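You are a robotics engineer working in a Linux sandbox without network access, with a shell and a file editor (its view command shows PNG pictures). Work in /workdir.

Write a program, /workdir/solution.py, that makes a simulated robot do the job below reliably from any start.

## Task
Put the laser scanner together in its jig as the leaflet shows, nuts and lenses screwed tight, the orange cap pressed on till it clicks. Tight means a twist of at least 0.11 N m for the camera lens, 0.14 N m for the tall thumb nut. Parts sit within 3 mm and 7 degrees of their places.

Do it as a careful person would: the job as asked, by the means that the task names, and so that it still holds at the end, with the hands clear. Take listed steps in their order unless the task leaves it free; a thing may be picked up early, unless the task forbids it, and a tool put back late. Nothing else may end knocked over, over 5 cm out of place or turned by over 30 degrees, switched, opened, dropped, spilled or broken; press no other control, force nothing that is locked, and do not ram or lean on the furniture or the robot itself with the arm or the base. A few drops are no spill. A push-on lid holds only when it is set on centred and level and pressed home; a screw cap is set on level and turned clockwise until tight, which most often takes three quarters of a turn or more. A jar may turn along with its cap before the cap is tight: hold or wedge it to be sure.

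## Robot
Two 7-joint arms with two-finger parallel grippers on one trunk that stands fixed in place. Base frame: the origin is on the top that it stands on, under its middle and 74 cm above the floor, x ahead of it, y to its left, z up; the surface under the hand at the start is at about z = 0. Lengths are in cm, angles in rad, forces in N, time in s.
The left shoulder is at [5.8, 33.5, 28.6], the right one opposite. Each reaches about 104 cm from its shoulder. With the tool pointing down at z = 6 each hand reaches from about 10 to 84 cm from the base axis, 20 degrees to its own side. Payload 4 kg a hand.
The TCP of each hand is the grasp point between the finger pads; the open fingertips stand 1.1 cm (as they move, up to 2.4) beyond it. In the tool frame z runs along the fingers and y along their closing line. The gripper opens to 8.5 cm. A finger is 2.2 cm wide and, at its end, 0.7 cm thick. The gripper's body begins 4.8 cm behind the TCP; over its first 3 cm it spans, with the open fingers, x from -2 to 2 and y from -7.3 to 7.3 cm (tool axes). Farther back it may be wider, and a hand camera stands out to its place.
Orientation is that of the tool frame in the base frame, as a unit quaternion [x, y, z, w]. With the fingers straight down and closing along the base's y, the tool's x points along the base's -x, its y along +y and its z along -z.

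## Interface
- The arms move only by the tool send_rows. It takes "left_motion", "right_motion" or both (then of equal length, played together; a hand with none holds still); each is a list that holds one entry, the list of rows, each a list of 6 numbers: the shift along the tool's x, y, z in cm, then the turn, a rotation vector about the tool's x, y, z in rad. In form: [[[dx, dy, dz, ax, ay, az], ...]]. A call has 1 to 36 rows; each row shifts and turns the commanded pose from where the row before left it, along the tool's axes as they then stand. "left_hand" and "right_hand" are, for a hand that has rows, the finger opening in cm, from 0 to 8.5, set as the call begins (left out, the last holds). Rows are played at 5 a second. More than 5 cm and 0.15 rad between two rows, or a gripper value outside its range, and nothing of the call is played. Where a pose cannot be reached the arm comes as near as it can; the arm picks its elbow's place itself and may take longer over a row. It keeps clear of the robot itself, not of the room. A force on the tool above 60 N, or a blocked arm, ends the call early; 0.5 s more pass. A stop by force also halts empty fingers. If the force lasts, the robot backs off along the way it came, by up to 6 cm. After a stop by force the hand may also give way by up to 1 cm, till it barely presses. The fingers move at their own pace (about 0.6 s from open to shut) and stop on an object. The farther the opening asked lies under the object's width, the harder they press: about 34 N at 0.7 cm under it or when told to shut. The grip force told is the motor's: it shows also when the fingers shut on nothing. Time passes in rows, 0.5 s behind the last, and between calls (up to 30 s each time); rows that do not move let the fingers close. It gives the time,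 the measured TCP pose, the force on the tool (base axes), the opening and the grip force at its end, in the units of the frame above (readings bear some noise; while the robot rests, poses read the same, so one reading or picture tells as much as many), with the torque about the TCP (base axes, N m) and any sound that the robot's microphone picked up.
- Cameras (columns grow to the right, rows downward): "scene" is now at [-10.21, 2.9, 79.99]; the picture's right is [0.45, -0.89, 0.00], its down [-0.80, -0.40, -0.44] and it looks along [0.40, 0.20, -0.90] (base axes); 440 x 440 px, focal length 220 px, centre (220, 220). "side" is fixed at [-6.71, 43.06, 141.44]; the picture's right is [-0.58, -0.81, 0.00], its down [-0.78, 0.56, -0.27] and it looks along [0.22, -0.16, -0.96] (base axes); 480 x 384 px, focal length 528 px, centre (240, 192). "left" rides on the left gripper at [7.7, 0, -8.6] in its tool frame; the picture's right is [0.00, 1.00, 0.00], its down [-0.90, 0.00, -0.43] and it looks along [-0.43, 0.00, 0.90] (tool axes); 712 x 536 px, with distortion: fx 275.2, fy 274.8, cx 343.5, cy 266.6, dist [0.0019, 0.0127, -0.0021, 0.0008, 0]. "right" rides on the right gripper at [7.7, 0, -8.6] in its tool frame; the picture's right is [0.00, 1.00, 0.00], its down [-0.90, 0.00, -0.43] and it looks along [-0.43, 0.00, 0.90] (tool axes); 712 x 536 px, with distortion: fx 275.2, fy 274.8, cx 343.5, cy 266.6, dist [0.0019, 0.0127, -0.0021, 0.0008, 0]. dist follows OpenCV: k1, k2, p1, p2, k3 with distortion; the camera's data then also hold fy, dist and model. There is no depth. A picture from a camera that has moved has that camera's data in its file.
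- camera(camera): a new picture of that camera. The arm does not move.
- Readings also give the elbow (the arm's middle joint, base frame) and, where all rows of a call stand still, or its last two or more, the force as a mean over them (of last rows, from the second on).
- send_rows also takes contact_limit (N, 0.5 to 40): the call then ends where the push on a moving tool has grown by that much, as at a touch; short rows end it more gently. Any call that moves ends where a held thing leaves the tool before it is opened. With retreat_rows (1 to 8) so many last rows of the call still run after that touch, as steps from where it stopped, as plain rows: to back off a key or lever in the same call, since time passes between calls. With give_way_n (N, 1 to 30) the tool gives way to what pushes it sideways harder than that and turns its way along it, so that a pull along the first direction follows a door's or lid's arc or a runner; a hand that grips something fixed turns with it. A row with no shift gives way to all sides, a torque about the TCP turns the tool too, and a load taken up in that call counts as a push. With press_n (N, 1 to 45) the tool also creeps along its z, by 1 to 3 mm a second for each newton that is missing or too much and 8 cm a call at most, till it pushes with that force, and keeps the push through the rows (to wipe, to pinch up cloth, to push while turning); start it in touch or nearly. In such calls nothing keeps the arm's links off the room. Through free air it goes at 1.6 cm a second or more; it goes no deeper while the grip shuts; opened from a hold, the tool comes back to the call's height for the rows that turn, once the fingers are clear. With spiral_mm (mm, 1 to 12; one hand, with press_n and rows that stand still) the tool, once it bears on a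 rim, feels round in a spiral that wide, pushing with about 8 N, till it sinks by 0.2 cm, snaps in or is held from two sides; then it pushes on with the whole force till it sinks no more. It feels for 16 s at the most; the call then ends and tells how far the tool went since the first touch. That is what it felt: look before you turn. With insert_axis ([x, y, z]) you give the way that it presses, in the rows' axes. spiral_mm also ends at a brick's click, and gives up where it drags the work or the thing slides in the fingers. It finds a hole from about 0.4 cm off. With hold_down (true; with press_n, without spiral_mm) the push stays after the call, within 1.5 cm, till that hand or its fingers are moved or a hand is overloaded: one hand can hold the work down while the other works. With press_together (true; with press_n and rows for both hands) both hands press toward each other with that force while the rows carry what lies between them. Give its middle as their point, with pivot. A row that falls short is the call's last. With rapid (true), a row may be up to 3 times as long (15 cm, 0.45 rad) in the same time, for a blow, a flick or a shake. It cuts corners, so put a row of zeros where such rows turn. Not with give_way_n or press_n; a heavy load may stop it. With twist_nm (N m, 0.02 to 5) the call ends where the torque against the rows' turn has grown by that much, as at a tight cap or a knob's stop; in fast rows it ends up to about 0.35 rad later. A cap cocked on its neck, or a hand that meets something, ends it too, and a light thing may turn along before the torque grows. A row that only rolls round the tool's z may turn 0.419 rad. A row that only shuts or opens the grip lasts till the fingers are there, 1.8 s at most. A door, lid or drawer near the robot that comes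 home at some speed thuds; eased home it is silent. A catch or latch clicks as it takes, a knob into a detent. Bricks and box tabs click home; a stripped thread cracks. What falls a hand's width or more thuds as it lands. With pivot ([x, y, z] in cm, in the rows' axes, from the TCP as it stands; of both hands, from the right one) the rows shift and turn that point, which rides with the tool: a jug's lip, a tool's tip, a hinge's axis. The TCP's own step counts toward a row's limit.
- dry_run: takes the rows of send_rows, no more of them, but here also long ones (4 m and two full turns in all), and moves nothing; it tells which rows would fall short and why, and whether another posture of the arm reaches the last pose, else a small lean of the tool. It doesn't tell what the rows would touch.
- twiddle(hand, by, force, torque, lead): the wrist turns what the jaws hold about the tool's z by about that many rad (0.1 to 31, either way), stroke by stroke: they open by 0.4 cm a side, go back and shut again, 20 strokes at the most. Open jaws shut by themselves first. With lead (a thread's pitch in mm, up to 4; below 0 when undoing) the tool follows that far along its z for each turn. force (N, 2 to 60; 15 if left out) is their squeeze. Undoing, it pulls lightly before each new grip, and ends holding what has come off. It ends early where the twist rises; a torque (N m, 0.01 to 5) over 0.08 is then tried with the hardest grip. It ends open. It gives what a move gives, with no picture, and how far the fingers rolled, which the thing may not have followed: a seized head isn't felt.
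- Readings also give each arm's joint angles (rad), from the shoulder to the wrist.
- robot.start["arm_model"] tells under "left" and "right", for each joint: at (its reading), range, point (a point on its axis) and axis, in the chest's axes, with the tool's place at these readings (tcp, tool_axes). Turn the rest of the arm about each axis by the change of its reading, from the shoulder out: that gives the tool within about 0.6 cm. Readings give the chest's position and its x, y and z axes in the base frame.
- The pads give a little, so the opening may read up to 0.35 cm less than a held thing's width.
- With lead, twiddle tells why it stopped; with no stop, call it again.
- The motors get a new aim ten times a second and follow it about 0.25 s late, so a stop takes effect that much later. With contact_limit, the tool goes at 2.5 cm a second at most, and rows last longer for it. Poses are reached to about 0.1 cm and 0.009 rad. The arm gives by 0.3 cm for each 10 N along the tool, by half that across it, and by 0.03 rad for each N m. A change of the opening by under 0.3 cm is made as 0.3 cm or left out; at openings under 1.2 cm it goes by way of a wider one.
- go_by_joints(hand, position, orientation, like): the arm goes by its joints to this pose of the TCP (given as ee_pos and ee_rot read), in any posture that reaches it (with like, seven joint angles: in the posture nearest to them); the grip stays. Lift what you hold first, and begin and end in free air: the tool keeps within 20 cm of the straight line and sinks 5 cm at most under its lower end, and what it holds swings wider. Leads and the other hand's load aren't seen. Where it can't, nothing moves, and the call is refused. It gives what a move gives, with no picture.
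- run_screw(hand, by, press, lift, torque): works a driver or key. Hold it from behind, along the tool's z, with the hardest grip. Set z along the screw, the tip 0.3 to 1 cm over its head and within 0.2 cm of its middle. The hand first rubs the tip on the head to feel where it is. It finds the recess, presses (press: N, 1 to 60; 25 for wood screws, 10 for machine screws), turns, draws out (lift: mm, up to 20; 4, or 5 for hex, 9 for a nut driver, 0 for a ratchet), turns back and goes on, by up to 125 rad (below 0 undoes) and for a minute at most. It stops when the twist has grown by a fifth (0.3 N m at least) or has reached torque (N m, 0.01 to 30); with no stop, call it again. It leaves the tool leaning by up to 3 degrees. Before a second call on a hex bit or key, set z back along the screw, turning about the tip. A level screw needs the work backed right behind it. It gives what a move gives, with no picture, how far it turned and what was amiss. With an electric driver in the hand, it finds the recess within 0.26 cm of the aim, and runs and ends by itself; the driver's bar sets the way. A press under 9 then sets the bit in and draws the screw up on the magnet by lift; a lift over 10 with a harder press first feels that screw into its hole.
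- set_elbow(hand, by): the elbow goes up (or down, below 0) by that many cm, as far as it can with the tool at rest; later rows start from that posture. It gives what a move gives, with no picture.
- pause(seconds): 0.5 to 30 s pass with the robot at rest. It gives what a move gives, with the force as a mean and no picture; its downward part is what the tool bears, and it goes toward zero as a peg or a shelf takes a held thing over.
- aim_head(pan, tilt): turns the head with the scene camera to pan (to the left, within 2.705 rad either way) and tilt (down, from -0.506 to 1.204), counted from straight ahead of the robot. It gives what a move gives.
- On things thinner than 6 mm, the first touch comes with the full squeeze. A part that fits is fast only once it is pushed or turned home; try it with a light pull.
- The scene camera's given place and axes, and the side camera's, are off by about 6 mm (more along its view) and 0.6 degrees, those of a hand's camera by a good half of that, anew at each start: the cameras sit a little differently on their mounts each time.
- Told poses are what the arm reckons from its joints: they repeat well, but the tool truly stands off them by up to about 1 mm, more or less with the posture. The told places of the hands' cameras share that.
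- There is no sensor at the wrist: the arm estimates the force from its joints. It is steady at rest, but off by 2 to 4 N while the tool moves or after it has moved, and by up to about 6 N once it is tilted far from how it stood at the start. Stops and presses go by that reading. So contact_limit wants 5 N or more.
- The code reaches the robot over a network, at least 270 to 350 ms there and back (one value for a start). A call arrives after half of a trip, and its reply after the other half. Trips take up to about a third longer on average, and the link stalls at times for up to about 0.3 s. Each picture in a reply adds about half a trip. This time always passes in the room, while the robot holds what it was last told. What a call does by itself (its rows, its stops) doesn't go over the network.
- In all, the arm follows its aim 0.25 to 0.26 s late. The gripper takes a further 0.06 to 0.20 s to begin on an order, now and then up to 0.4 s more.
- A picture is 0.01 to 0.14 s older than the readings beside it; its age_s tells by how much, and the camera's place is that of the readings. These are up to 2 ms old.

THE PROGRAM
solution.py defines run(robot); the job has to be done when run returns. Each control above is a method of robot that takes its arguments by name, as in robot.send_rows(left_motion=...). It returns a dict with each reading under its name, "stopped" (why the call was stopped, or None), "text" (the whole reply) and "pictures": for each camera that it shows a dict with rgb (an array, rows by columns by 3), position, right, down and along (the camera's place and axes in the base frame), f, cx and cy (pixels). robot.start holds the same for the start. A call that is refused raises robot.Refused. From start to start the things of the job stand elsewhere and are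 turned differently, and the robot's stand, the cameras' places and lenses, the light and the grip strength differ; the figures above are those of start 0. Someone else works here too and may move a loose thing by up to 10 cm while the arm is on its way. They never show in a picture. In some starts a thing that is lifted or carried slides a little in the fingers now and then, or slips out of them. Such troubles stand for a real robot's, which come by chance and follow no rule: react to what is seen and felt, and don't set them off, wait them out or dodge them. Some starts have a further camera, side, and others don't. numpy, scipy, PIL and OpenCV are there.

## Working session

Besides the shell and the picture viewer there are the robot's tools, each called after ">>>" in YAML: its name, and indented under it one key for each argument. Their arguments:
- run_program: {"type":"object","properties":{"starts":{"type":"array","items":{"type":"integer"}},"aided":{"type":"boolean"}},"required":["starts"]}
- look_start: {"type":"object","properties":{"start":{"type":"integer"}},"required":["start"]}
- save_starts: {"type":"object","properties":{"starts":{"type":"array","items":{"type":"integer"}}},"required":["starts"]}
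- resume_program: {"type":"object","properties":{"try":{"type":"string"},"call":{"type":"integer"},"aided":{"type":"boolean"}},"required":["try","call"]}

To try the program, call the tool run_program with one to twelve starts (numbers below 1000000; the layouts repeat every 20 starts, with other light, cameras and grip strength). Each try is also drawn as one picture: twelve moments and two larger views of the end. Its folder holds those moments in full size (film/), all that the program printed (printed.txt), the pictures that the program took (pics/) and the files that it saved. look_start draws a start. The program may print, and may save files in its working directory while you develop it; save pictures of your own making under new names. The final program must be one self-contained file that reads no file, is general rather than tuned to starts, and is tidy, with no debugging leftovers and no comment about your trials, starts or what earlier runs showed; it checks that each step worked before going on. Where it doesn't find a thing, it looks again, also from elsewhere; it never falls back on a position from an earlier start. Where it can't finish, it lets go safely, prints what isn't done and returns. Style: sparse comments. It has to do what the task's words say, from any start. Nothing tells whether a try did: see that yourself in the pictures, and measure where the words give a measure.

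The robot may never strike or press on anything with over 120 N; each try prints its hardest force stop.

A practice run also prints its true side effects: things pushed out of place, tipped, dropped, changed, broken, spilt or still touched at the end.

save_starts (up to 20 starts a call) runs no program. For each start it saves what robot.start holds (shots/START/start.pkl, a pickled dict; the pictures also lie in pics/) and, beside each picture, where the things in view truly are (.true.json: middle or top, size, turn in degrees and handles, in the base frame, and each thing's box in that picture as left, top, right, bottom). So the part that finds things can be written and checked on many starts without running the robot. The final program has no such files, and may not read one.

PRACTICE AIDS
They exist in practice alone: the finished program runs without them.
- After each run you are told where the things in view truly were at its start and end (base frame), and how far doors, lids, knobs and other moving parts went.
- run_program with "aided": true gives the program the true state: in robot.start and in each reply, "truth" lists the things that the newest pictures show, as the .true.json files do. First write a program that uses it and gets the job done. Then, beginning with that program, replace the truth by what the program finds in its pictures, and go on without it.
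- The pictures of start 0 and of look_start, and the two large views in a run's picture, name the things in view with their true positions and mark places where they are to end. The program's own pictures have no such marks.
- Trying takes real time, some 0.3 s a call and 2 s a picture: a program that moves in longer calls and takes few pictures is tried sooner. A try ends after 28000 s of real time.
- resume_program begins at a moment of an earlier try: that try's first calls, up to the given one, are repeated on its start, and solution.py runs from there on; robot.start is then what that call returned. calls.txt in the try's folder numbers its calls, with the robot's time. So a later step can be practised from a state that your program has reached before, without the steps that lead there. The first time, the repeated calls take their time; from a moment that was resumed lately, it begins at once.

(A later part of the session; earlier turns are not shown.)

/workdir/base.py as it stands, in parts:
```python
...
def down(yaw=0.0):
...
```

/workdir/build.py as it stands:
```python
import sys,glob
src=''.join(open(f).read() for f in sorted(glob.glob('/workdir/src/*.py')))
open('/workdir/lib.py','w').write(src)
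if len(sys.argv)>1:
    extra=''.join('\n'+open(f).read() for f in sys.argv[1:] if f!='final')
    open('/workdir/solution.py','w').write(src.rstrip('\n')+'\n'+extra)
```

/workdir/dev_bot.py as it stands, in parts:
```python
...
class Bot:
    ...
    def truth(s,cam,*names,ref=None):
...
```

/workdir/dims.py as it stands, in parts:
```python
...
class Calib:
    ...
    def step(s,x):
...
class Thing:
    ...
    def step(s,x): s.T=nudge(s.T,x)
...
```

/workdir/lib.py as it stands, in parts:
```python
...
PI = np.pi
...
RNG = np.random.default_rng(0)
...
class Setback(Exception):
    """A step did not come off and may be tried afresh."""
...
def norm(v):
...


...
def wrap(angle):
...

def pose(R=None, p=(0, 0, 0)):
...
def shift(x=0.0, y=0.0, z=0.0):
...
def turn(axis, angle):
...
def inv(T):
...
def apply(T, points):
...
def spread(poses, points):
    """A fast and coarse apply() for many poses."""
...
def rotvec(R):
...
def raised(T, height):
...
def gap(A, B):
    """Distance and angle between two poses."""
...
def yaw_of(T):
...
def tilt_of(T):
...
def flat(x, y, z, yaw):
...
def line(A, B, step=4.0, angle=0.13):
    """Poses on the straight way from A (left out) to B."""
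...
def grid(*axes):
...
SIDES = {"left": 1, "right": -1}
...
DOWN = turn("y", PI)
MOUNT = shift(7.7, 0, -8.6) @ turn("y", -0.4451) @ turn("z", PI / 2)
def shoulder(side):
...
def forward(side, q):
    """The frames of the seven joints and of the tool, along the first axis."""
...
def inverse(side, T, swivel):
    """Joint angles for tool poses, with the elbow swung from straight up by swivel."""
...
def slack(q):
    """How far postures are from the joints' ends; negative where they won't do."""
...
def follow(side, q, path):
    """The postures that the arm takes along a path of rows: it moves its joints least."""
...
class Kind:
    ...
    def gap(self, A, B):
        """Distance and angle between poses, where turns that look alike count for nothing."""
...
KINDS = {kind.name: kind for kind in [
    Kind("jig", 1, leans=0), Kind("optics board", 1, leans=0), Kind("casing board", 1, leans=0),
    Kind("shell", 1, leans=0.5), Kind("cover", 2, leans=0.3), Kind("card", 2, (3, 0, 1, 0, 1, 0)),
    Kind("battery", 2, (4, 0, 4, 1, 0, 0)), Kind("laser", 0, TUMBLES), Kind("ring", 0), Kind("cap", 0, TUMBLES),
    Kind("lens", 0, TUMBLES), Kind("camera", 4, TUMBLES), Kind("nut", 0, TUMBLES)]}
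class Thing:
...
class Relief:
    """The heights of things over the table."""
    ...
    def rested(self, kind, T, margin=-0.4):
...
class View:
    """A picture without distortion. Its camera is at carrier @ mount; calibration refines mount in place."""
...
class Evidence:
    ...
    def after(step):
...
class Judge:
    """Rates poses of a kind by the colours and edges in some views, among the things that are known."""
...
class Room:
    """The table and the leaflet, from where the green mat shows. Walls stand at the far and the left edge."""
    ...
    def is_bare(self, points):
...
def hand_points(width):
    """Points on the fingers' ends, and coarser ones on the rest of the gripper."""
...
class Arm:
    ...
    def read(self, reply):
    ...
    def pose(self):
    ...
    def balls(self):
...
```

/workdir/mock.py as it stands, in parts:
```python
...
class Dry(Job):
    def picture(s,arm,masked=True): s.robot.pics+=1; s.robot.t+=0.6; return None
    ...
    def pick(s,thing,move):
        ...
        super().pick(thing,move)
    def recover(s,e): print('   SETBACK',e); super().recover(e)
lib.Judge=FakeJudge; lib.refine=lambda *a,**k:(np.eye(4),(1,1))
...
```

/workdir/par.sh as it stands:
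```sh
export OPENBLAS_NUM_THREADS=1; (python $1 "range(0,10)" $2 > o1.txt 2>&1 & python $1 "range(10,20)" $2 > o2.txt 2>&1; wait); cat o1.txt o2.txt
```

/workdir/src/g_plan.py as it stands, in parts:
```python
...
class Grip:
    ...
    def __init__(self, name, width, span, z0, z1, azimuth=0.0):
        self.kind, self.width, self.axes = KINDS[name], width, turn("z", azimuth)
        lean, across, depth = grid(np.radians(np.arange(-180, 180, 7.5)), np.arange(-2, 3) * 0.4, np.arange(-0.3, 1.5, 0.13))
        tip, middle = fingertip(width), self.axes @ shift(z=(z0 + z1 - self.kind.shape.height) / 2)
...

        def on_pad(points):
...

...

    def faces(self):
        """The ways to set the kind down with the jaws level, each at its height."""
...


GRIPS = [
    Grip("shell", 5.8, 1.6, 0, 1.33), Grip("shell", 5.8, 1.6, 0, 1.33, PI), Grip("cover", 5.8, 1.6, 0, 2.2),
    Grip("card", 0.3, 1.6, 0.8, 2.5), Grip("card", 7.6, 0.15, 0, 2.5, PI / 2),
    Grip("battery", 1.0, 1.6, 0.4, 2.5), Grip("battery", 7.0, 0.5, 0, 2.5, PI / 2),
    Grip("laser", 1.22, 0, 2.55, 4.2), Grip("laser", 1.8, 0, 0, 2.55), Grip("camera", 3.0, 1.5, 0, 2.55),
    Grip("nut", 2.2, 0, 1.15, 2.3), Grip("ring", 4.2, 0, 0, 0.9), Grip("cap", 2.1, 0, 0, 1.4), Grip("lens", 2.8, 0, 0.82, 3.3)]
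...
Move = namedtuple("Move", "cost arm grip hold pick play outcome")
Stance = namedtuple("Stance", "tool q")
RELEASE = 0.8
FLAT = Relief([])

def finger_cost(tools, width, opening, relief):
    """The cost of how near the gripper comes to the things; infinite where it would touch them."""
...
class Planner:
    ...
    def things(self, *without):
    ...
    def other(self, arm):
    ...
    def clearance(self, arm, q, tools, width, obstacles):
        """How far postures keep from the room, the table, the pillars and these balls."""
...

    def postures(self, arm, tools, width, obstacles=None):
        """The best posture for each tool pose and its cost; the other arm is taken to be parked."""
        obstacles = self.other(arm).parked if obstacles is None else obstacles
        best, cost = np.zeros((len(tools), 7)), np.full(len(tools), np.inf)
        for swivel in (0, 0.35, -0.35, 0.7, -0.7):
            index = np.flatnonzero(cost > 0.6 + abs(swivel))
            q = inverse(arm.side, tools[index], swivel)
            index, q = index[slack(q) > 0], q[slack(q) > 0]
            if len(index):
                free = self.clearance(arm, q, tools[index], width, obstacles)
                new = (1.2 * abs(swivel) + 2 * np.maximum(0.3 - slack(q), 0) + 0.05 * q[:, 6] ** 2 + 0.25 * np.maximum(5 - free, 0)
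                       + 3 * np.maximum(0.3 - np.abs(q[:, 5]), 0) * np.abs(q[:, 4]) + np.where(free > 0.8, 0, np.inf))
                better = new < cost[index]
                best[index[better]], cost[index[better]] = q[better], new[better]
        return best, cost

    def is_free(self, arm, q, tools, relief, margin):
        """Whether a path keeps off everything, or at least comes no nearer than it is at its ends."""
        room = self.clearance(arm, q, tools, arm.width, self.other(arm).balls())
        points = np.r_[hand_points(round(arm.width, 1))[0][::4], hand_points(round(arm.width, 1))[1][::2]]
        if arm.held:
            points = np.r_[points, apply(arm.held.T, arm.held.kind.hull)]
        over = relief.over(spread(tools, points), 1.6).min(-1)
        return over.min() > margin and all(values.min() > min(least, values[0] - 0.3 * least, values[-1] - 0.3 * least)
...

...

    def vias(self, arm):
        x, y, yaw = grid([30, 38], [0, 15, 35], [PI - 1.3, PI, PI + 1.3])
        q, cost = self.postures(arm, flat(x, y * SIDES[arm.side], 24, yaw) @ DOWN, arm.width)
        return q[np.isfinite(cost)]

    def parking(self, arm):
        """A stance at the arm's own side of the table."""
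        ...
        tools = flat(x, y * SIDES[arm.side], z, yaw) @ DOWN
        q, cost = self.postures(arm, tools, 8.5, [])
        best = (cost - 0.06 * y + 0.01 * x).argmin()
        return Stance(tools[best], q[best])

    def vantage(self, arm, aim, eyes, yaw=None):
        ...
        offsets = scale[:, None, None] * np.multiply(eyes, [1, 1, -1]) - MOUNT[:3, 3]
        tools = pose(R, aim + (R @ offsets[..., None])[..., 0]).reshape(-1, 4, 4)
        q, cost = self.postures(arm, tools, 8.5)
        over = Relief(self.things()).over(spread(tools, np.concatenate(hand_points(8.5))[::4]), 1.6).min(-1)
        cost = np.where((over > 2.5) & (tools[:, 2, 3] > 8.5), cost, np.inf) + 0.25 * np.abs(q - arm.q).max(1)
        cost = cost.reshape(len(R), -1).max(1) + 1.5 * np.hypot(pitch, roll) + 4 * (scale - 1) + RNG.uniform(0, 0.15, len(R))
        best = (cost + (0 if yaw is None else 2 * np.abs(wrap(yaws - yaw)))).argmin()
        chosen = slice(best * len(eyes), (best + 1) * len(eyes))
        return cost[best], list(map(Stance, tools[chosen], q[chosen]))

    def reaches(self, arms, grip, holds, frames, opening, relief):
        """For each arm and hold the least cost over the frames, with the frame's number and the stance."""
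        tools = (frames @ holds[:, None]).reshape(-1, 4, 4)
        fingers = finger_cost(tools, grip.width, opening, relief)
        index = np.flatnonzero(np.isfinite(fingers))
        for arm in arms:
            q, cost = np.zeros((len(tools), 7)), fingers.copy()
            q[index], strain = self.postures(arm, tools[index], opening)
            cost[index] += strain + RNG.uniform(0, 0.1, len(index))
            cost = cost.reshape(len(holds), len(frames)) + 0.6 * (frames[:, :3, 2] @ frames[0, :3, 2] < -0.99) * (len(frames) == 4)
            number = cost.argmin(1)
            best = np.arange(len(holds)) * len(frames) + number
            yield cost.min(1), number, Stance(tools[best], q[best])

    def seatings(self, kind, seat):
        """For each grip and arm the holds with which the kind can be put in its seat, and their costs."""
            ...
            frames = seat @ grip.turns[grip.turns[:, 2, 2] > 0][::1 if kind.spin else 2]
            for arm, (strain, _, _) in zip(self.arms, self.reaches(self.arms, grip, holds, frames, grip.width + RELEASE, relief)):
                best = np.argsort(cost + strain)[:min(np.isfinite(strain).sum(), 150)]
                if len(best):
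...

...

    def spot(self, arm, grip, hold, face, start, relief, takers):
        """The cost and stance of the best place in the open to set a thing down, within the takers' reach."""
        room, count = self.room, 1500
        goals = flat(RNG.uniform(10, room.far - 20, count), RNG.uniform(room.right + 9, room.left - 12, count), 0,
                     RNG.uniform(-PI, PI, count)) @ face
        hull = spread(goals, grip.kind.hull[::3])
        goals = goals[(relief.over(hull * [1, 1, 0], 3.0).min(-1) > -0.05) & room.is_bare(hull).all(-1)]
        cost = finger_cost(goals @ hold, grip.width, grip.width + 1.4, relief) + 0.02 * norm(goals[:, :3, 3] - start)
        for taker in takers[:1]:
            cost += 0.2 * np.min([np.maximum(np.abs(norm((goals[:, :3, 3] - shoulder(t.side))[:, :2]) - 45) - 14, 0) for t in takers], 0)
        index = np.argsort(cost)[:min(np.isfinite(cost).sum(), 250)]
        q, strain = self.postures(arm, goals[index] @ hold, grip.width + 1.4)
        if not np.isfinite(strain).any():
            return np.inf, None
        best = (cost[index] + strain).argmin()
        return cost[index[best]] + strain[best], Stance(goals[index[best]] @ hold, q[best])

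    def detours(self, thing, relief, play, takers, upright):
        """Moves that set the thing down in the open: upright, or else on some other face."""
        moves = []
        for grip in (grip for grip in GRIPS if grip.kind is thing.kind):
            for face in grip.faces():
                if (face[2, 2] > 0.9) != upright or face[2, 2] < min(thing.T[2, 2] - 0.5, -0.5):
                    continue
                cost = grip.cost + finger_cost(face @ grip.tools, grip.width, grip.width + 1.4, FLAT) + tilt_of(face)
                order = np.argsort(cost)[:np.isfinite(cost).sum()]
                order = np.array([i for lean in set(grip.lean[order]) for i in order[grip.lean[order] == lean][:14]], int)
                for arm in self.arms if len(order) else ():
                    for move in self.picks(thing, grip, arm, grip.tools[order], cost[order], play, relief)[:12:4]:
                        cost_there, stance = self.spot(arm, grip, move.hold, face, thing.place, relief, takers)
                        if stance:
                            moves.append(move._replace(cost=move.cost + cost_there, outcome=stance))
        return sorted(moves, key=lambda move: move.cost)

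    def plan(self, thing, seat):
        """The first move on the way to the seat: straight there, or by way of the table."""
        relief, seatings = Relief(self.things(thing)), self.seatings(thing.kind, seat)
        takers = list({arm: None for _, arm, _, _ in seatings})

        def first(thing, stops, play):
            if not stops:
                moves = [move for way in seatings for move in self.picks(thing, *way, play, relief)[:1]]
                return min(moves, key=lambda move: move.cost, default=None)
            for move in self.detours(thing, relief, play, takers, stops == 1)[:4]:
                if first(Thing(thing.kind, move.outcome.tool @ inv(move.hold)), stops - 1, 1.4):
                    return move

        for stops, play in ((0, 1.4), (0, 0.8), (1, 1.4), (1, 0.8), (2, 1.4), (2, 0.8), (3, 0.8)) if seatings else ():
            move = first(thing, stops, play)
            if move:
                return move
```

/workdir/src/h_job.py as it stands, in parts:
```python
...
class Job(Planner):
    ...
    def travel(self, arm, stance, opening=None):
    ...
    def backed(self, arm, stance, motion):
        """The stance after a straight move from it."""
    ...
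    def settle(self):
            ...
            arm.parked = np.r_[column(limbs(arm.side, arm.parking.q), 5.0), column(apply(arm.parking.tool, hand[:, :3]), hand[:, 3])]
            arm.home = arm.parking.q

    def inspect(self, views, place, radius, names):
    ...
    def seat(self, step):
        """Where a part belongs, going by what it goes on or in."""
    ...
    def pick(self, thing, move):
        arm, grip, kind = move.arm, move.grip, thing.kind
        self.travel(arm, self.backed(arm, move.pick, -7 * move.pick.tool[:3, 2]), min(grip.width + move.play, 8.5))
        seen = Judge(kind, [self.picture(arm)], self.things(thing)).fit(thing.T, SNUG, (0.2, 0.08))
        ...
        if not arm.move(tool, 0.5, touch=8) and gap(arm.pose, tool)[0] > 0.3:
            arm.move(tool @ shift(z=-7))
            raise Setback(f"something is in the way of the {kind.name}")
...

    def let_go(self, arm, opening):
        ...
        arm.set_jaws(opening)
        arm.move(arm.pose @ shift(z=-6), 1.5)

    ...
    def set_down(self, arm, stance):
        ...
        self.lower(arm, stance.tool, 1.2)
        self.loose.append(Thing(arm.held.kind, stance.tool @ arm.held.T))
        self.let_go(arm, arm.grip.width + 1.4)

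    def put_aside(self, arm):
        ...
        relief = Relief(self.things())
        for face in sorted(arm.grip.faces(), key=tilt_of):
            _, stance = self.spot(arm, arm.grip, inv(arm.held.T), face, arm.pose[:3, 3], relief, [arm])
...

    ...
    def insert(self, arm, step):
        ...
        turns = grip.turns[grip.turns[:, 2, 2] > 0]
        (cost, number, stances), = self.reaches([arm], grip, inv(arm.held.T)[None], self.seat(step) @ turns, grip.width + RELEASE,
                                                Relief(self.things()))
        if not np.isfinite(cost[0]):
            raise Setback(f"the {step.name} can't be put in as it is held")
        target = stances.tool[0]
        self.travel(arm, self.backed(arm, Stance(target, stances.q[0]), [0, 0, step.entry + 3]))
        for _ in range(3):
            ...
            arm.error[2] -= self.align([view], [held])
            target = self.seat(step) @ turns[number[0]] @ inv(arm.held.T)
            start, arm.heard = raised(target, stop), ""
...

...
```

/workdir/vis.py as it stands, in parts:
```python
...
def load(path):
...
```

```bash
cd /workdir && python - <<'EOF'
p='src/g_plan.py'; s=open(p).read()
def rep(a,b,new):
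    global s
    i=s.index(a); j=s.index(b,i); s=s[:i]+new+s[j:]
rep('    def postures(','    def is_free(','''    def postures(self, arm, tools, width, obstacles=None):
        """For each row of tool poses the best postures of one swivel, and their cost. The other arm counts as parked."""
        obstacles = self.other(arm).parked if obstacles is None else obstacles
        best, cost = np.zeros(tools.shape[:2] + (7,)), np.full(len(tools), np.inf)
        for swivel in (0, 0.35, -0.35, 0.7, -0.7):
            index = np.flatnonzero(cost > 0.6 + abs(swivel))
            q = inverse(arm.side, tools[index], swivel)
            good = (slack(q) > 0).all(1) & (np.ptp(q, axis=1).max(-1) < 1.5)
            index, q = index[good], q[good]
            if len(index):
                free = self.clearance(arm, q.reshape(-1, 7), tools[index].reshape(-1, 4, 4), width, obstacles).reshape(len(q), -1)
                new = (1.2 * abs(swivel) + 2 * np.maximum(0.3 - slack(q), 0) + 0.05 * q[..., 6] ** 2 + 0.25 * np.maximum(5 - free, 0)
                       + 3 * np.maximum(0.3 - np.abs(q[..., 5]), 0) * np.abs(q[..., 4]) + np.where(free > 0.8, 0, np.inf)).max(1)
                better = new < cost[index]
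                best[index[better]], cost[index[better]] = q[better], new[better]
        return best, cost

    def accesses(self, arm, tools, width):
        """Postures and costs for tool poses that are also to be left backwards and upwards."""
        q, cost = self.postures(arm, np.stack([tools, tools @ shift(z=-STANDOFF), raised(tools, STANDOFF)], 1), width)
        return q[:, 0], cost

''')
s=s.replace('''flat(x, y * SIDES[arm.side], 24, yaw) @ DOWN, arm.width)
        return q[np.isfinite(cost)]''','''(flat(x, y * SIDES[arm.side], 24, yaw) @ DOWN)[:, None], arm.width)
        return q[np.isfinite(cost), 0]''')
s=s.replace('''self.postures(arm, tools, 8.5, [])
        best = (cost - 0.06 * y + 0.01 * x).argmin()
        return Stance(tools[best], q[best])''','''self.postures(arm, tools[:, None], 8.5, [])
        best = (cost - 0.06 * np.minimum(y, 56) + 0.01 * x).argmin()
        return Stance(tools[best], q[best, 0])''')
rep('        tools = pose(R, aim + (R @ offsets','    def seatings(','''        tools = pose(R, aim + (R @ offsets[..., None])[..., 0])
        q, cost = self.postures(arm, tools, 8.5)
        over = Relief(self.things()).over(spread(tools.reshape(-1, 4, 4), np.concatenate(hand_points(8.5))[::4]), 1.6)
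        cost[(over.reshape(len(R), -1).min(1) < 2.5) | (tools[..., 2, 3].min(1) < 8.5)] = np.inf
        cost += 0.25 * np.abs(q[:, 0] - arm.q).max(1) + 1.5 * np.hypot(pitch, roll) + 4 * (scale - 1) + RNG.uniform(0, 0.15, len(R))
        best = (cost + (0 if yaw is None else 2 * np.abs(wrap(yaws - yaw)))).argmin()
        return cost[best], list(map(Stance, tools[best], q[best]))

    def reaches(self, arms, grip, holds, frames, opening, relief):
        """For each arm the costs and postures of the holds (rows) on a thing in each of the frames (columns)."""
        tools = frames @ holds[:, None]
        fingers = finger_cost(tools.reshape(-1, 4, 4), grip.width, opening, relief).reshape(tools.shape[:2])
        leans = np.unique(holds[:, :3, 2].round(3) + 0, axis=0, return_inverse=True)[1].ravel()
        rows, columns = np.nonzero(np.isfinite(fingers))
        _, sample, group = np.unique(leans[rows] * len(frames) + columns, return_index=True, return_inverse=True)
        for arm in arms:
            q, cost = np.zeros(fingers.shape + (7,)), fingers.copy()
            postures, strain = self.accesses(arm, tools[rows[sample], columns[sample]], opening)
            q[rows, columns] = postures[group]
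            cost[rows, columns] += (strain + RNG.uniform(0, 0.1, len(strain)))[group]
            yield cost, Stance(tools, q)

''')
rep('            for arm, (strain, _, _) in zip','    def spot(','''            for arm, (strain, _) in zip(self.arms, self.reaches(self.arms, grip, holds, frames, grip.width + RELEASE, relief)):
                total = cost + strain.min(1)
                if np.isfinite(total).any():
                    found.append((grip, [arm], holds[np.isfinite(total)], total[np.isfinite(total)]))
        return found

    def picks(self, thing, grip, arms, holds, costs, play, relief):
        """For each arm and lean the best move that picks the thing up with one of the holds."""
        frames, moves = thing.T @ grip.turns, {}
        if not thing.kind.spin:
            frames = thing.T @ turn("z", np.arctan2(thing.T[2, 1], thing.T[2, 0])) @ grip.turns
            frames = frames[np.abs(frames[:, 2, 1]) < 0.3]
        for arm, (strain, picks) in zip(arms, self.reaches(arms, grip, holds, frames, grip.width + play, relief)):
            total = costs[:, None] + strain + np.abs(frames[:, 2, 1]) + 0.6 * (frames[:, :3, 2] @ thing.T[:3, 2] < 0) + 0.3 * arm.is_parked
            for row in np.argsort(total.min(1))[:np.isfinite(total).any(1).sum()]:
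                best = row, total[row].argmin()
                moves.setdefault((arm, *holds[row, :3, 2].round(3)),
                                 Move(total[best], arm, grip, holds[row], Stance(picks.tool[best], picks.q[best]), play, None))
        return list(moves.values())

''')
rep('    def spot(','    def plan(','''    def spot(self, arm, grip, hold, face, start, relief, takers):
        """The cost and stance of the best place in the open to set a thing down, within the takers' reach."""
        room, count = self.room, 2500
        goals = flat(RNG.uniform(10, room.far - 20, count), RNG.uniform(room.right + 9, room.left - 12, count), 0,
                     RNG.uniform(-PI, PI, count)) @ face
        hull = spread(goals, grip.kind.hull[::3]) * [1, 1, 0]
        crowding = sum(relief.over(hull, margin).min(-1) < -0.05 for margin in (1.6, 3.0, 5.0))
        ranges = [norm((goals[:, :3, 3] - shoulder(taker.side))[:, :2]) for taker in takers]
        cost = (0.7 * crowding + 0.015 * norm(goals[:, :3, 3] - start) + 0.1 * np.maximum(goals[:, 0, 3] - room.far + 32, 0)
                + 0.15 * np.maximum(np.abs(np.array(ranges) - 52) - 10, 0).min(0))
        index = np.argsort(cost)
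        index = index[((crowding < 3) & room.is_bare(hull).all(-1))[index]][:250]
        tools = goals[index] @ hold
        q, strain = self.accesses(arm, tools, grip.width + 1.4)
        cost = cost[index] + strain + finger_cost(tools, grip.width, grip.width + 1.4, relief)
        if not np.isfinite(cost).any():
            return np.inf, None
        return cost.min(), Stance(tools[cost.argmin()], q[cost.argmin()])

    def detours(self, thing, relief, play, takers, upright):
        """Moves that set the thing down in the open: upright, or else on some other face."""
        moves = []
        for grip in (grip for grip in GRIPS if grip.kind is thing.kind):
            for face, holds, costs in grip.rests:
                if (face[2, 2] > 0.9) == upright and face[2, 2] > min(thing.T[2, 2] - 0.5, -0.5):
                    moves += [(move, face) for move in self.picks(thing, grip, self.arms, holds, costs, play, relief)]
        for move, face in sorted(moves, key=lambda pair: pair[0].cost)[:6]:
            _, stance = self.spot(move.arm, move.grip, move.hold, face, thing.place, relief, takers)
            if stance:
                yield move._replace(outcome=stance)

''')
s=s[:s.index('    def plan(')]+'''    def plan(self, thing, seat):
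        """The first move on the way to the seat: straight there, or by way of the table."""
        relief, seatings = Relief(self.things(thing)), self.seatings(thing.kind, seat)
        takers = [arms[0] for _, arms, _, _ in seatings]

        def first(thing, stops, play):
            if not stops:
                moves = [move for way in seatings for move in self.picks(thing, *way, play, relief)]
                return min(moves, key=lambda move: move.cost, default=None)
            for move in self.detours(thing, relief, play, takers, stops == 1):
                if first(Thing(thing.kind, move.outcome.tool @ inv(move.hold)), stops - 1, 1.4):
                    return move

        for stops, play in ((0, 1.4), (0, 0.8), (1, 1.4), (1, 0.8), (2, 1.4), (2, 0.8), (3, 0.8)) if seatings else ():
            move = first(thing, stops, play)
            if move:
                return move
'''
rep('    def faces(self):','GRIPS = [','''    @functools.cached_property
    def rests(self):
        """The faces that the kind can be set down on with the jaws level, with the holds that allow it and their costs."""
        found = []
        for T in self.axes @ turn("y", np.arange(4) * PI / 2) @ inv(self.axes):
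            face = raised(T, -apply(T, self.kind.skin[:, :3])[:, 2].min())
            cost = self.cost + finger_cost(face @ self.tools, self.width, self.width + 1.4, FLAT) + tilt_of(face)
            if face[2, 3] < 2.6:
                found.append((face, self.tools[np.isfinite(cost)], cost[np.isfinite(cost)]))
        return found


''')
s=s.replace('RELEASE = 0.8\n','RELEASE, STANDOFF = 0.8, 6.0\n')
s=s.replace('''        lean, across, depth = grid(np.radians(np.arange(-180, 180, 7.5)), np.arange(-2, 3) * 0.4, np.arange(-0.3, 1.5, 0.13))''','''        leans = np.arange(-180, 180, 7.5) if self.kind.faces[0] < 1 else np.arange(-45, 46, 7.5)
        lean, across, depth = grid(np.radians(leans), np.arange(-2, 3) * 0.4, np.arange(-0.3, 1.5, 0.13))''')
open(p,'w').write(s)
p='src/h_job.py'; s=open(p).read()
s=s.replace('-7 * move.pick.tool[:3, 2]','-STANDOFF * move.pick.tool[:3, 2]').replace('shift(z=-7)','shift(z=-STANDOFF)').replace('arm.move(arm.pose @ shift(z=-6), 1.5)','arm.move(arm.pose @ shift(z=-STANDOFF), 1.5)')
s=s.replace('for face in sorted(arm.grip.faces(), key=tilt_of):','for face in sorted((face for face, _, _ in arm.grip.rests), key=tilt_of):')
s=s.replace('''        (cost, number, stances), = self.reaches([arm], grip, inv(arm.held.T)[None], self.seat(step) @ turns, grip.width + RELEASE,
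                                                Relief(self.things()))
        if not np.isfinite(cost[0]):
            raise Setback(f"the {step.name} can't be put in as it is held")
        target = stances.tool[0]
        self.travel(arm, self.backed(arm, Stance(target, stances.q[0]), [0, 0, step.entry + 3]))''','''        (cost, stances), = self.reaches([arm], grip, inv(arm.held.T)[None], self.seat(step) @ turns, grip.width + RELEASE,
                                        Relief(self.things()))
        if not np.isfinite(cost).any():
            raise Setback(f"the {step.name} can't be put in as it is held")
        number = cost.argmin()
        target = stances.tool[0, number]
        self.travel(arm, self.backed(arm, Stance(target, stances.q[0, number]), [0, 0, step.entry + 3]))''').replace('turns[number[0]]','turns[number]')
open(p,'w').write(s)
EOF
sed -i "s/def recover(s,e): print('   SETBACK',e); super().recover(e)/def recover(s,e): print('   SETBACK',e); raise e/" mock.py
python build.py; time bash par.sh mock.py
```

```text
layout 0
  sweep 9 t69 park [14. 68. 22.] [ 14. -68.  22.]
  laser    tilt 90 at [30.75 12.45  0.9 ] left w1.8 play 1.4 cost 3.7 lean 7 -> table [16.78 11.53  2.89] lean 8 tilt 90 t265 cpu5
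  laser    tilt 90 at [16.88 11.4   0.9 ] left w1.8 play 1.4 cost 2.3 lean 30 -> table [ 15.65 -20.2    2.85] lean 60 tilt 0 t306 cpu6
  camera   tilt 90 at [ 31.9  -17.58   1.5 ] right w3.0 play 1.4 cost 1.4 lean 38 -> table [14.75 14.53  2.74] lean 52 tilt 0 t442 cpu9
   SETBACK the nut can't be got at
  FAILED the nut can't be got at
  end t684 calls 238 pics 80 cpu 20
layout 1
  sweep 9 t72 park [14. 68. 22.] [ 14. -68.  22.]
  battery  tilt 90 at [11.63 56.96  0.5 ] left w7.0 play 1.4 cost 3.1 lean 30 -> table [ 9.18 73.84  2.21] lean 60 tilt 0 t213 cpu3
  end t1725 calls 397 pics 125 cpu 12
layout 2
  sweep 9 t68 park [14. 68. 22.] [ 14. -68.  22.]
  battery  tilt 93 at [16.09 49.06  0.4 ] left w7.0 play 1.4 cost 5.2 lean 55 -> table [21.91 72.9   2.18] lean 38 tilt 0 t241 cpu3
   SETBACK the battery can't be put in as it is held
  FAILED the battery can't be put in as it is held
  end t302 calls 93 pics 33 cpu 3
layout 3
  sweep 9 t68 park [14. 56. 22.] [ 14. -68.  22.]
   LIMIT left [ 0.05  0.11  1.01  2.38 -0.42  0.78 -3.26]
  lens     tilt 88 at [ 21.2  -37.35   1.25] right w2.8 play 1.4 cost 3.6 lean 58 -> table [ 16.49 -19.75   3.27] lean 30 tilt 0 t1422 cpu11
  end t1729 calls 402 pics 125 cpu 12
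layout 4
  sweep 9 t66 park [14. 68. 22.] [ 14. -68.  22.]
   SETBACK the cap can't be got at
  FAILED the cap can't be got at
  end t1078 calls 281 pics 100 cpu 15
layout 5
  sweep 9 t69 park [14. 68. 22.] [ 14. -68.  22.]
  lens     tilt 90 at [ 45.46 -23.42   1.2 ] right w2.8 play 1.4 cost 1.7 lean 30 -> table [19.37 20.92  3.  ] lean 60 tilt 0 t1348 cpu10
  end t1659 calls 381 pics 125 cpu 11
layout 6
  sweep 9 t69 park [14. 56. 22.] [ 14. -68.  22.]
  battery  tilt 91 at [20.21 44.99  0.23] left w7.0 play 1.4 cost 6.9 lean 44 -> table [17.61 21.11  2.04] lean 45 tilt 0 t224 cpu3
  nut      tilt 85 at [ 27.34 -40.87   1.08] left w2.2 play 1.4 cost 2.6 lean 55 -> table [ 16.75 -20.83   3.08] lean 30 tilt 0 t836 cpu7
  lens     tilt 90 at [ 18.91 -10.99   1.28] left w2.8 play 1.4 cost 3.2 lean 30 -> table [ 14.79 -16.85   3.  ] lean 60 tilt 0 t1555 cpu11
  end t1846 calls 452 pics 133 cpu 12
layout 7
  sweep 9 t83 park [14. 68. 22.] [ 14. -68.  22.]
  card     tilt 0 at [16.35 43.65  2.03] left w7.6 play 1.4 cost 5.5 lean 23 -> seat t164 cpu2
  end t1669 calls 382 pics 121 cpu 10
layout 8
  sweep 9 t67 park [14. 68. 22.] [ 14. -68.  22.]
  camera   tilt 90 at [52.97 -0.28  1.5 ] left w3.0 play 1.4 cost 3.9 lean 22 -> table [ 22.75 -23.77   3.  ] lean 22 tilt 90 t377 cpu5
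  camera   tilt 90 at [ 23.64 -24.91   1.5 ] right w3.0 play 1.4 cost 1.4 lean 38 -> table [13.7   6.93  2.74] lean 52 tilt 0 t429 cpu5
  lens     tilt 90 at [ 29.99 -18.62   1.4 ] right w2.8 play 1.4 cost 2.1 lean 45 -> table [ 30.4  -21.18   3.4 ] lean 45 tilt 0 t1477 cpu10
  end t1755 calls 422 pics 133 cpu 11
layout 9
  sweep 9 t71 park [14. 68. 22.] [ 14. -68.  22.]
   SETBACK the nut can't be got at
  FAILED the nut can't be got at
  end t509 calls 178 pics 68 cpu 11
layout 10
  sweep 9 t80 park [14. 52. 22.] [ 14. -68.  22.]
  battery  tilt 89 at [16.08 34.89  0.37] left w7.0 play 1.4 cost 5.0 lean 29 -> table [13.69 -8.42  1.86] lean 60 tilt 0 t241 cpu3
  laser    tilt 91 at [ 16.22 -18.41   0.7 ] left w1.8 play 1.4 cost 3.7 lean 31 -> table [ 13.36 -15.95   2.5 ] lean 60 tilt 0 t361 cpu6
  camera   tilt 89 at [ 14.78 -26.45   1.24] left w3.0 play 1.4 cost 3.2 lean 38 -> table [31.65 -3.07  3.3 ] lean 37 tilt 90 t526 cpu9
  camera   tilt 90 at [31.73 -5.28  1.5 ] left w3.0 play 1.4 cost 1.4 lean 30 -> table [ 11.41 -23.24   2.61] lean 60 tilt 0 t582 cpu10
  lens     tilt 89 at [ 47.61 -27.22   1.19] right w2.8 play 1.4 cost 3.7 lean 9 -> table [34.97 -7.07  3.01] lean 8 tilt 90 t1678 cpu18
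  lens     tilt 90 at [34.79 -7.16  1.4 ] right w2.8 play 1.4 cost 2.3 lean 30 -> table [36.1  -7.36  2.94] lean 60 tilt 0 t1711 cpu19
  end t1985 calls 503 pics 145 cpu 20
layout 11
  sweep 9 t70 park [14. 56. 22.] [ 14. -68.  22.]
  battery  tilt 0 at [18.4  40.7   2.03] right w7.0 play 1.4 cost 5.7 lean 15 -> seat t206 cpu3
  laser    tilt 89 at [ 24.58 -12.73   0.66] right w1.8 play 1.4 cost 2.8 lean 29 -> table [15.   -9.35  2.5 ] lean 60 tilt 0 t286 cpu4
   SETBACK the cap can't be got at
  FAILED the cap can't be got at
  end t1169 calls 303 pics 104 cpu 19
layout 12
  sweep 9 t71 park [14. 68. 22.] [ 14. -68.  22.]
  battery  tilt 90 at [17.22 64.18  0.5 ] left w7.0 play 1.4 cost 3.1 lean 30 -> table [14.02 72.77  2.21] lean 60 tilt 0 t208 cpu3
  laser    tilt 90 at [21.15 12.14  0.9 ] right w1.8 play 1.4 cost 2.5 lean 30 -> table [11.3  11.56  2.85] lean 60 tilt 0 t326 cpu5
   SETBACK there is no free way for the right arm
  FAILED there is no free way for the right arm
  end t371 calls 125 pics 41 cpu 6
layout 13
  sweep 9 t79 park [14. 56. 22.] [ 14. -68.  22.]
  card     tilt 0 at [15.28 29.    2.03] right w7.6 play 1.4 cost 5.7 lean 23 -> seat t165 cpu2
   SETBACK the nut can't be got at
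  FAILED the nut can't be got at
  end t777 calls 217 pics 76 cpu 15
layout 14
  sweep 9 t75 park [14. 56. 22.] [ 14. -68.  22.]
   SETBACK the nut can't be got at
  FAILED the nut can't be got at
  end t753 calls 210 pics 76 cpu 14
layout 15
  sweep 9 t68 park [14. 64. 22.] [ 14. -68.  22.]
  laser    tilt 90 at [ 52.39 -16.25   0.9 ] left w1.8 play 1.4 cost 4.0 lean 15 -> table [41.95  5.96  2.89] lean 15 tilt 90 t251 cpu4
  laser    tilt 90 at [42.12  7.31  0.9 ] left w1.8 play 1.4 cost 2.4 lean 30 -> table [45.67  7.46  2.85] lean 60 tilt 0 t293 cpu5
  nut      tilt 78 at [ 53.59 -19.68   0.92] right w2.2 play 1.4 cost 2.3 lean 18 -> table [ 46.61 -35.54   2.69] lean 60 tilt 0 t803 cpu10
  end t1771 calls 431 pics 133 cpu 13
layout 16
  sweep 9 t70 park [14. 60. 22.] [ 14. -68.  22.]
  battery  tilt 90 at [15.15 45.98  0.5 ] left w7.0 play 1.4 cost 5.1 lean 22 -> table [10.05 16.22  2.33] lean 23 tilt 90 t246 cpu3
  battery  tilt 90 at [10.1  16.12  0.5 ] left w7.0 play 1.4 cost 3.1 lean 30 -> table [36.74 63.01  2.21] lean 60 tilt 0 t284 cpu3
  cap      tilt 86 at [16.9  -8.92  0.93] left w2.1 play 0.8 cost 3.9 lean 19 -> table [ 10.61 -10.17   2.98] lean 15 tilt 90 t1210 cpu14
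  cap      tilt 90 at [ 10.8  -10.42   1.05] left w2.1 play 0.8 cost 3.4 lean 8 -> table [ 11.03 -14.15   2.95] lean 8 tilt 90 t1265 cpu18
  cap      tilt 90 at [ 10.78 -14.14   1.05] left w2.1 play 1.4 cost 4.9 lean 60 -> table [ 12.91 -12.31   2.81] lean 30 tilt 0 t1306 cpu18
   SETBACK there is no free way for the left arm
  FAILED there is no free way for the left arm
  end t1307 calls 360 pics 116 cpu 19
layout 17
  sweep 9 t69 park [14. 56. 22.] [ 14. -68.  22.]
  lens     tilt 89 at [ 53.72 -21.7    1.24] left w2.8 play 1.4 cost 3.6 lean 24 -> table [41.47 -2.46  3.14] lean 22 tilt 90 t1363 cpu9
  lens     tilt 90 at [41.48 -2.77  1.4 ] right w2.8 play 1.4 cost 1.9 lean 30 -> table [42.37  0.62  2.94] lean 60 tilt 0 t1408 cpu9
  end t1687 calls 402 pics 129 cpu 10
layout 18
  sweep 9 t71 park [14. 56. 22.] [ 14. -68.  22.]
  end t1636 calls 377 pics 121 cpu 9
layout 19
  sweep 9 t68 park [14. 56. 22.] [ 14. -68.  22.]
  nut      tilt 90 at [ 17.78 -21.42   1.03] left w2.2 play 1.4 cost 2.3 lean 45 -> table [ 14.62 -22.1    2.8 ] lean 45 tilt 0 t557 cpu6
  end t1672 calls 390 pics 125 cpu 9
real	2m19.601s
user	4m15.202s
sys	0m2.815s
```

```bash
cd /workdir && python - <<'EOF'
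p='src/g_plan.py'; s=open(p).read()
def rep(a,b,new):
    global s
    i=s.index(a); j=s.index(b,i); s=s[:i]+new+s[j:]
rep('    @functools.cached_property','GRIPS = [','''    @functools.cached_property
    def rests(self):
        """The faces that the kind can be set down on with the jaws level, with the holds that allow it and their costs."""
        found = []
        for T in self.axes @ turn("y", np.arange(4) * PI / 2) @ inv(self.axes):
            face = raised(T, -apply(T, self.kind.skin[:, :3])[:, 2].min())
            tools = face @ self.tools
            cost = self.cost + 3 * self.overhang(tools) + tilt_of(tools @ DOWN) ** 2 + tilt_of(face)
            cost += finger_cost(raised(tools, np.minimum(self.overhang(tools), 0.3)), self.width, self.width + 1.4, FLAT)
            if face[2, 3] < 2.6:
                found.append((face, self.tools[np.isfinite(cost)], cost[np.isfinite(cost)]))
        return found

    def overhang(self, tools):
        """By how much these tool poses have to be raised for the fingertips to clear the table."""
        return np.maximum(0.15 - spread(tools, hand_points(self.width + 1.4)[0])[..., 2].min(-1), 0)


def rank(T):
    """0 for upright, 1 for lying and 2 for upside down."""
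    return round(tilt_of(T) / (PI / 2))


''')
rep('    def is_free(','    def vias(','''    def is_free(self, arm, q, tools, relief, margin, given):
        """Whether a path keeps off everything, or at least comes no nearer than at the given places on it."""
        room = self.clearance(arm, q, tools, arm.width, self.other(arm).balls())
        points = np.r_[hand_points(round(arm.width, 1))[0][::4], hand_points(round(arm.width, 1))[1][::2]]
        if arm.held:
            points = np.r_[points, apply(arm.held.T, arm.held.kind.hull)]
        over = relief.over(spread(tools, points), 1.6).min(-1)
        return over.min() > margin and all(values.min() > min(least, values[given].min() - 0.3 * least)
                                           for values, least in ((room, 2.0), (slack(q), 0.01)))

    def route(self, arm, stance):
        """Straight up, over by the joints, straight down: as low as is safe. Returns the stances to swing through."""
        relief, ends = Relief(self.things()), [Stance(arm.aim, arm.q), stance]
        lifted = list(ends)
        for floor in (0, 9, 12, 16, 21, 27, 33):
            for i, (tool, q) in enumerate(ends):
                path = line(tool, raised(tool, max(floor - tool[2, 3], 0)), 2.0)
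                postures = np.r_[[q], follow(arm.side, q, path)]
                if self.is_free(arm, postures, np.r_[[tool], path], relief, -np.inf, [0]):
                    lifted[i] = Stance(path[-1], postures[-1])
            for via in [[], *([q] for q in (self.vias(arm) if floor >= 16 else ()))]:
                corners = [lifted[0].q, *via, lifted[1].q]
                q = np.concatenate([np.linspace(a, b, 30) for a, b in zip(corners, corners[1:])])
                if self.is_free(arm, q, forward(arm.side, q)[7], relief, 2.0, [0, -1]):
                    legs = np.concatenate([np.linspace(a, b, int(np.abs(b - a)[:6].max() / 1.2) + 2)[1:] for a, b in zip(corners, corners[1:])])
                    return [lifted[0], *map(Stance, forward(arm.side, legs[:-1])[7], legs[:-1]), lifted[1]]
        raise Setback(f"there is no free way for the {arm.side} arm")

''')
s=s.replace('x, y, yaw = grid([30, 38], [0, 15, 35], [PI - 1.3, PI, PI + 1.3])','x, y, yaw = grid([30, 38, 22], [0, 15, 35, 55], [PI, PI - 1.3, PI + 1.3])')
s=s.replace('total = costs[:, None] + strain + np.abs(frames[:, 2, 1]) + 0.6 * (frames[:, :3, 2] @ thing.T[:3, 2] < 0) + 0.3 * arm.is_parked',
 'total = costs[:, None] + strain + tilt_of(picks.tool @ DOWN) ** 2 + np.abs(frames[:, 2, 1])\n            total += 0.6 * (frames[:, :3, 2] @ thing.T[:3, 2] < 0) + 0.3 * arm.is_parked')
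s=s.replace('0.1 * np.maximum(goals[:, 0, 3] - room.far + 32, 0)','0.15 * np.abs(np.clip(goals[:, 0, 3], 24, room.far - 32) - goals[:, 0, 3])')
s=s.replace('''        tools = goals[index] @ hold
''','''        tools = raised(goals[index] @ hold, grip.overhang((face @ hold)[None])[0])
''')
rep('    def detours(','        for move, face in sorted','''    def detours(self, thing, relief, play, takers, worst):
        """Moves that set the thing down in the open, on a face of that rank or better."""
        moves = []
        for grip in (grip for grip in GRIPS if grip.kind is thing.kind):
            for face, holds, costs in grip.rests:
                if rank(face) <= min(worst, rank(thing.T)):
                    moves += [(move, face) for move in self.picks(thing, grip, self.arms, holds, costs, play, relief)]
''')
s=s.replace('self.detours(thing, relief, play, takers, stops == 1)','self.detours(thing, relief, play, takers, stops - 1)')
s=s.replace('''first(Thing(thing.kind, move.outcome.tool @ inv(move.hold)), stops - 1, 1.4)''','''first(Thing(thing.kind, FLAT.rested(thing.kind, (move.outcome.tool @ inv(move.hold))[None])[0]), stops - 1, 1.4)''')
open(p,'w').write(s)
p='src/h_job.py'; s=open(p).read()
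s=s.replace("            arm.home = arm.parking.q\n","")
s=s.replace("self.loose.append(Thing(arm.held.kind, stance.tool @ arm.held.T))","self.loose.append(Thing(arm.held.kind, FLAT.rested(arm.held.kind, (stance.tool @ arm.held.T)[None])[0]))")
open(p,'w').write(s)
EOF
cat > dev_hook.py <<'EOF'


# ================= dev hook =================
import os, pickle, time, traceback
np.set_printoptions(precision=2, suppress=True, linewidth=200)
_NAMES={'assembly jig':'jig','back shell':'shell','flat battery':'battery','circuit card':'card','front cover':'cover','laser module':'laser','camera module':'camera','lamp ring':'ring','camera lens':'lens','tall thumb nut':'nut','laser window cap':'cap','optics parts board':'optics board','casing parts board':'casing board','laser scanner leaflet':'leaflet'}
class _D: f=None; t=0; n=0; pic=-1; truth={}; ev=None; job=None; depth=0; tstamp={}
def _log(*a): print(f'[{_D.n} t{_D.t:.0f} c{time.process_time():.0f}]'+'  '*_D.depth,*a,file=_D.f,flush=True)
def _tp(name,t): return flat(*t['centre'],np.radians(t['yaw']))@(shift(0.7) if name=='shell' else np.eye(4))
def _vs(name,T):
    ts=_D.truth.get(name)
    s=f'{name} {T[:3,3]} tilt {np.degrees(tilt_of(T)):.0f}'
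    if not ts: return s
    t=min(ts,key=lambda t:norm(_tp(name,t)[:3,3]-T[:3,3])); P=_tp(name,t); k=KINDS[name]
    y='' if not k.spin else f' dyaw {np.degrees(wrap((yaw_of(T)-yaw_of(P))*k.spin)/k.spin):.1f}'
    return s+f' | true tilt {t["tilt"]} err {(T-P)[:3,3]}{y}'
class _Proxy:
    def __init__(s,r): s.r=r; s.start=r.start; s.Refused=r.Refused
    def __getattr__(s,name):
        def f(**k):
            _D.n+=1
            try: r=getattr(s.r,name)(**k)
            except s.r.Refused as e: _log('REFUSED',name,e); raise
            _D.t=r.get('time_s',_D.t)
            if r.get('truth') is not None and name=='camera':
                new={}
                for t in r['truth']: new.setdefault(_NAMES.get(t['name'],t['name']),[]).append(t)
                _D.now=new
                for n,ts in new.items():
                    old=[o for o in _D.truth.get(n,[]) if all(norm(np.array(o['centre'])-t['centre'])>1 for t in ts)]
                    _D.truth[n]=(ts+old)[:2 if n in('camera','nut','ring','lens') else 1]
            if name=='camera':
                _D.pic+=1
                for p in r['pictures'].values(): p['no']=_D.pic
            else:
                h=k.get('hand') or ('left' if 'left_motion' in k else 'right')
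                extra=[l for l in r['text'].split('\n') if not l.startswith(('left_','right_','time_s','chest','head','joints allow','truth')) and 'joints allow' not in l]
                F=np.array(r[h+'_contact_force'])
                opts={a:b for a,b in k.items() if a not in('hand','position','orientation','like','left_motion','right_motion')}
                if r['stopped'] or opts or norm(F)>7 or any('heard' in l or 'reach' in l for l in extra):
                    _log('.',name,h,opts,'p',np.array(r[h+'_ee_pos']),'F',F.round(1),'w',r[h+'_width'],'g',r[h+'_gripper_force'],'STOP '+str(r['stopped']) if r['stopped'] else '',' | '.join(extra)[:330])
            return r
        return f
def _light(v): return dict(no=v.no,carrier=v.carrier,mount=v.mount.copy(),clear=np.packbits(v.clear>0),shape=v.clear.shape)
def _things(L): return [(t.kind.name,t.T.copy(),t.merit) for t in L]
def _event(what,views,**k):
    j=_D.job
    pickle.dump(dict(what=what,n=_D.n,views=[_light(v) for v in views],fixed=_things(j.fixed),placed=_things(j.placed),loose=_things(j.loose),truth=dict(_D.truth),now=getattr(_D,'now',{}),**k),_D.ev); _D.ev.flush()
_vi=View.__init__
def _view_init(s,picture,*a,**k): _vi(s,picture,*a,**k); s.no=picture.get('no',-1)
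View.__init__=_view_init
_find=find
def find(names,views,known,allowed,hints=(),least=0.2):
    r=_find(names,views,known,allowed,hints,least)
    _event('find',views,names=list(names),known=_things(known),hints=_things(hints),result=_things(r))
    _log('find',names,'pics',[v.no for v in views] if len(views)<5 else len(views))
    for t in r: _log(f'   {t.merit:.2f}',_vs(t.kind.name,t.T))
    return r
def _wrap(cls,name,before=None,after=None):
    f=getattr(cls,name)
    def g(s,*a,**k):
        if before: before(s,*a,**k)
        _D.depth+=1
        try: r=f(s,*a,**k)
        finally: _D.depth-=1
        if after: after(s,r,*a,**k)
        return r
    setattr(cls,name,g)
def _snap(j,step):
    _log('=== attempt',step)
    st=dict(fixed=_things(j.fixed),placed=_things(j.placed),loose=_things(j.loose),room=j.room.__dict__,pic=_D.pic,
            arms=[dict(mount=a.mount,aim=a.aim,error=a.error,lag=a.lag,is_parked=a.is_parked,q=a.q) for a in j.arms])
    pickle.dump(st,open(f'state{_D.n}.pkl','wb'))
def _mv(m):
    if m is None: return None
    return f'{m.arm.side} w{m.grip.width} play {m.play} cost {m.cost:.1f} lean {np.degrees(PI-tilt_of(m.pick.tool)):.0f} hold {inv(m.hold)[:3,3]} '+('seat' if m.outcome is None else f'table {m.outcome.tool[:3,3]} lean {np.degrees(PI-tilt_of(m.outcome.tool)):.0f}')
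_wrap(Job,'attempt',_snap)
_wrap(Job,'plan',after=lambda j,r,t,s:_log('plan',_mv(r)))
_wrap(Job,'settle',after=lambda j,r:_log('room',j.room.far,j.room.right,j.room.left,j.room.leaflet,_D.truth.get('leaflet',[{}])[0].get('centre')))
_wrap(Job,'prepare',after=lambda j,r:[_log('jig',_vs('jig',j.fixed[0].T))]+[_log('mount',(a.mount-MOUNT)[:3,3],np.degrees(rotvec(a.mount@inv(MOUNT)))) for a in j.arms])
_wrap(Job,'recover',lambda j,e:_log('!!! SETBACK',type(e).__name__,e,'@',traceback.extract_tb(e.__traceback__)[1:][-3:] and [f.name for f in traceback.extract_tb(e.__traceback__) if f.name!='g']))
_wrap(Job,'align',lambda j,v,*a:(_event('align',v),setattr(_D,'old',j.fixed[0].T.copy())),lambda j,r,*a:_log(f'align dz {r:.2f} moved',(j.fixed[0].T-_D.old)[:2,3],_vs('jig',j.fixed[0].T)))
_wrap(Job,'sight_held',lambda j,a,v,*x:(_event('held',[v],tool=a.pose,held=_things([a.held]),width=a.grip.width),setattr(_D,'oldh',a.held.T.copy())),
      lambda j,r,a,*x:_log(f'held merit {r.merit:.2f} moved',(a.held.T-_D.oldh)[:3,3],np.degrees(rotvec(a.held.T@inv(_D.oldh))),_vs(r.kind.name,r.T),'err',a.error[:3]))
_wrap(Job,'lower',after=lambda j,r,a,*x,**k:_log(f'lower stopped {r:.2f} above'))
for _n in ('pick','insert','set_down','screw','click','review','survey','put_aside'): _wrap(Job,_n,lambda j,*a,_n=_n,**k:_log(_n))
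_fit=Judge.fit
def _jfit(s,T,*a,**k):
    r=_fit(s,T,*a,**k)
    caller=traceback.extract_stack(limit=2)[0].name
    if caller in('pick','review'):
        _event('fit '+caller,s.views,T=T,name=s.kind.name,known=_things(s.known)); _log(f'fit {caller} {r.merit:.2f} pics',[v.no for v in s.views],'moved',(r.T-T)[:3,3],f'{np.degrees(s.kind.gap(r.T,T)[1]):.1f}deg',_vs(s.kind.name,r.T))
    return r
Judge.fit=_jfit
_ji=Job.__init__
def _jinit(s,*a): _ji(s,*a); _D.job=s
Job.__init__=_jinit
RESUME=None
_run=run
def run(robot):
    _D.f=open('log.txt','w'); _D.ev=open('events.pkl','wb')
    if 'left_ee_pos' not in robot.start: robot.start=robot.pause(seconds=0.5)
    if RESUME:
        st=pickle.load(open(RESUME,'rb'))
        def prep(j):
            for k in('fixed','placed','loose'): setattr(j,k,[Thing(KINDS[n],T,m) for n,T,m in st[k]])
            j.room=Room.__new__(Room); j.room.__dict__.update(st['room']); j.settle()
            for a,d in zip(j.arms,st['arms']): a.mount[:]=d['mount']; a.is_parked=d['is_parked']
        Job.prepare=prep
    try: _run(_Proxy(robot))
    except BaseException: _log(traceback.format_exc()); raise
    finally:
        import resource
        _log('END placed',len(_D.job.placed),'rss',resource.getrusage(resource.RUSAGE_SELF).ru_maxrss//1024)
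EOF
python build.py dev_hook.py; OPENBLAS_NUM_THREADS=1 python mock.py "[18]" && python -c "import solution"
```

```text
layout 18
  sweep 9 t71 park [14. 56. 22.] [ 14. -68.  22.]
  end t1596 calls 368 pics 121 cpu 11
```

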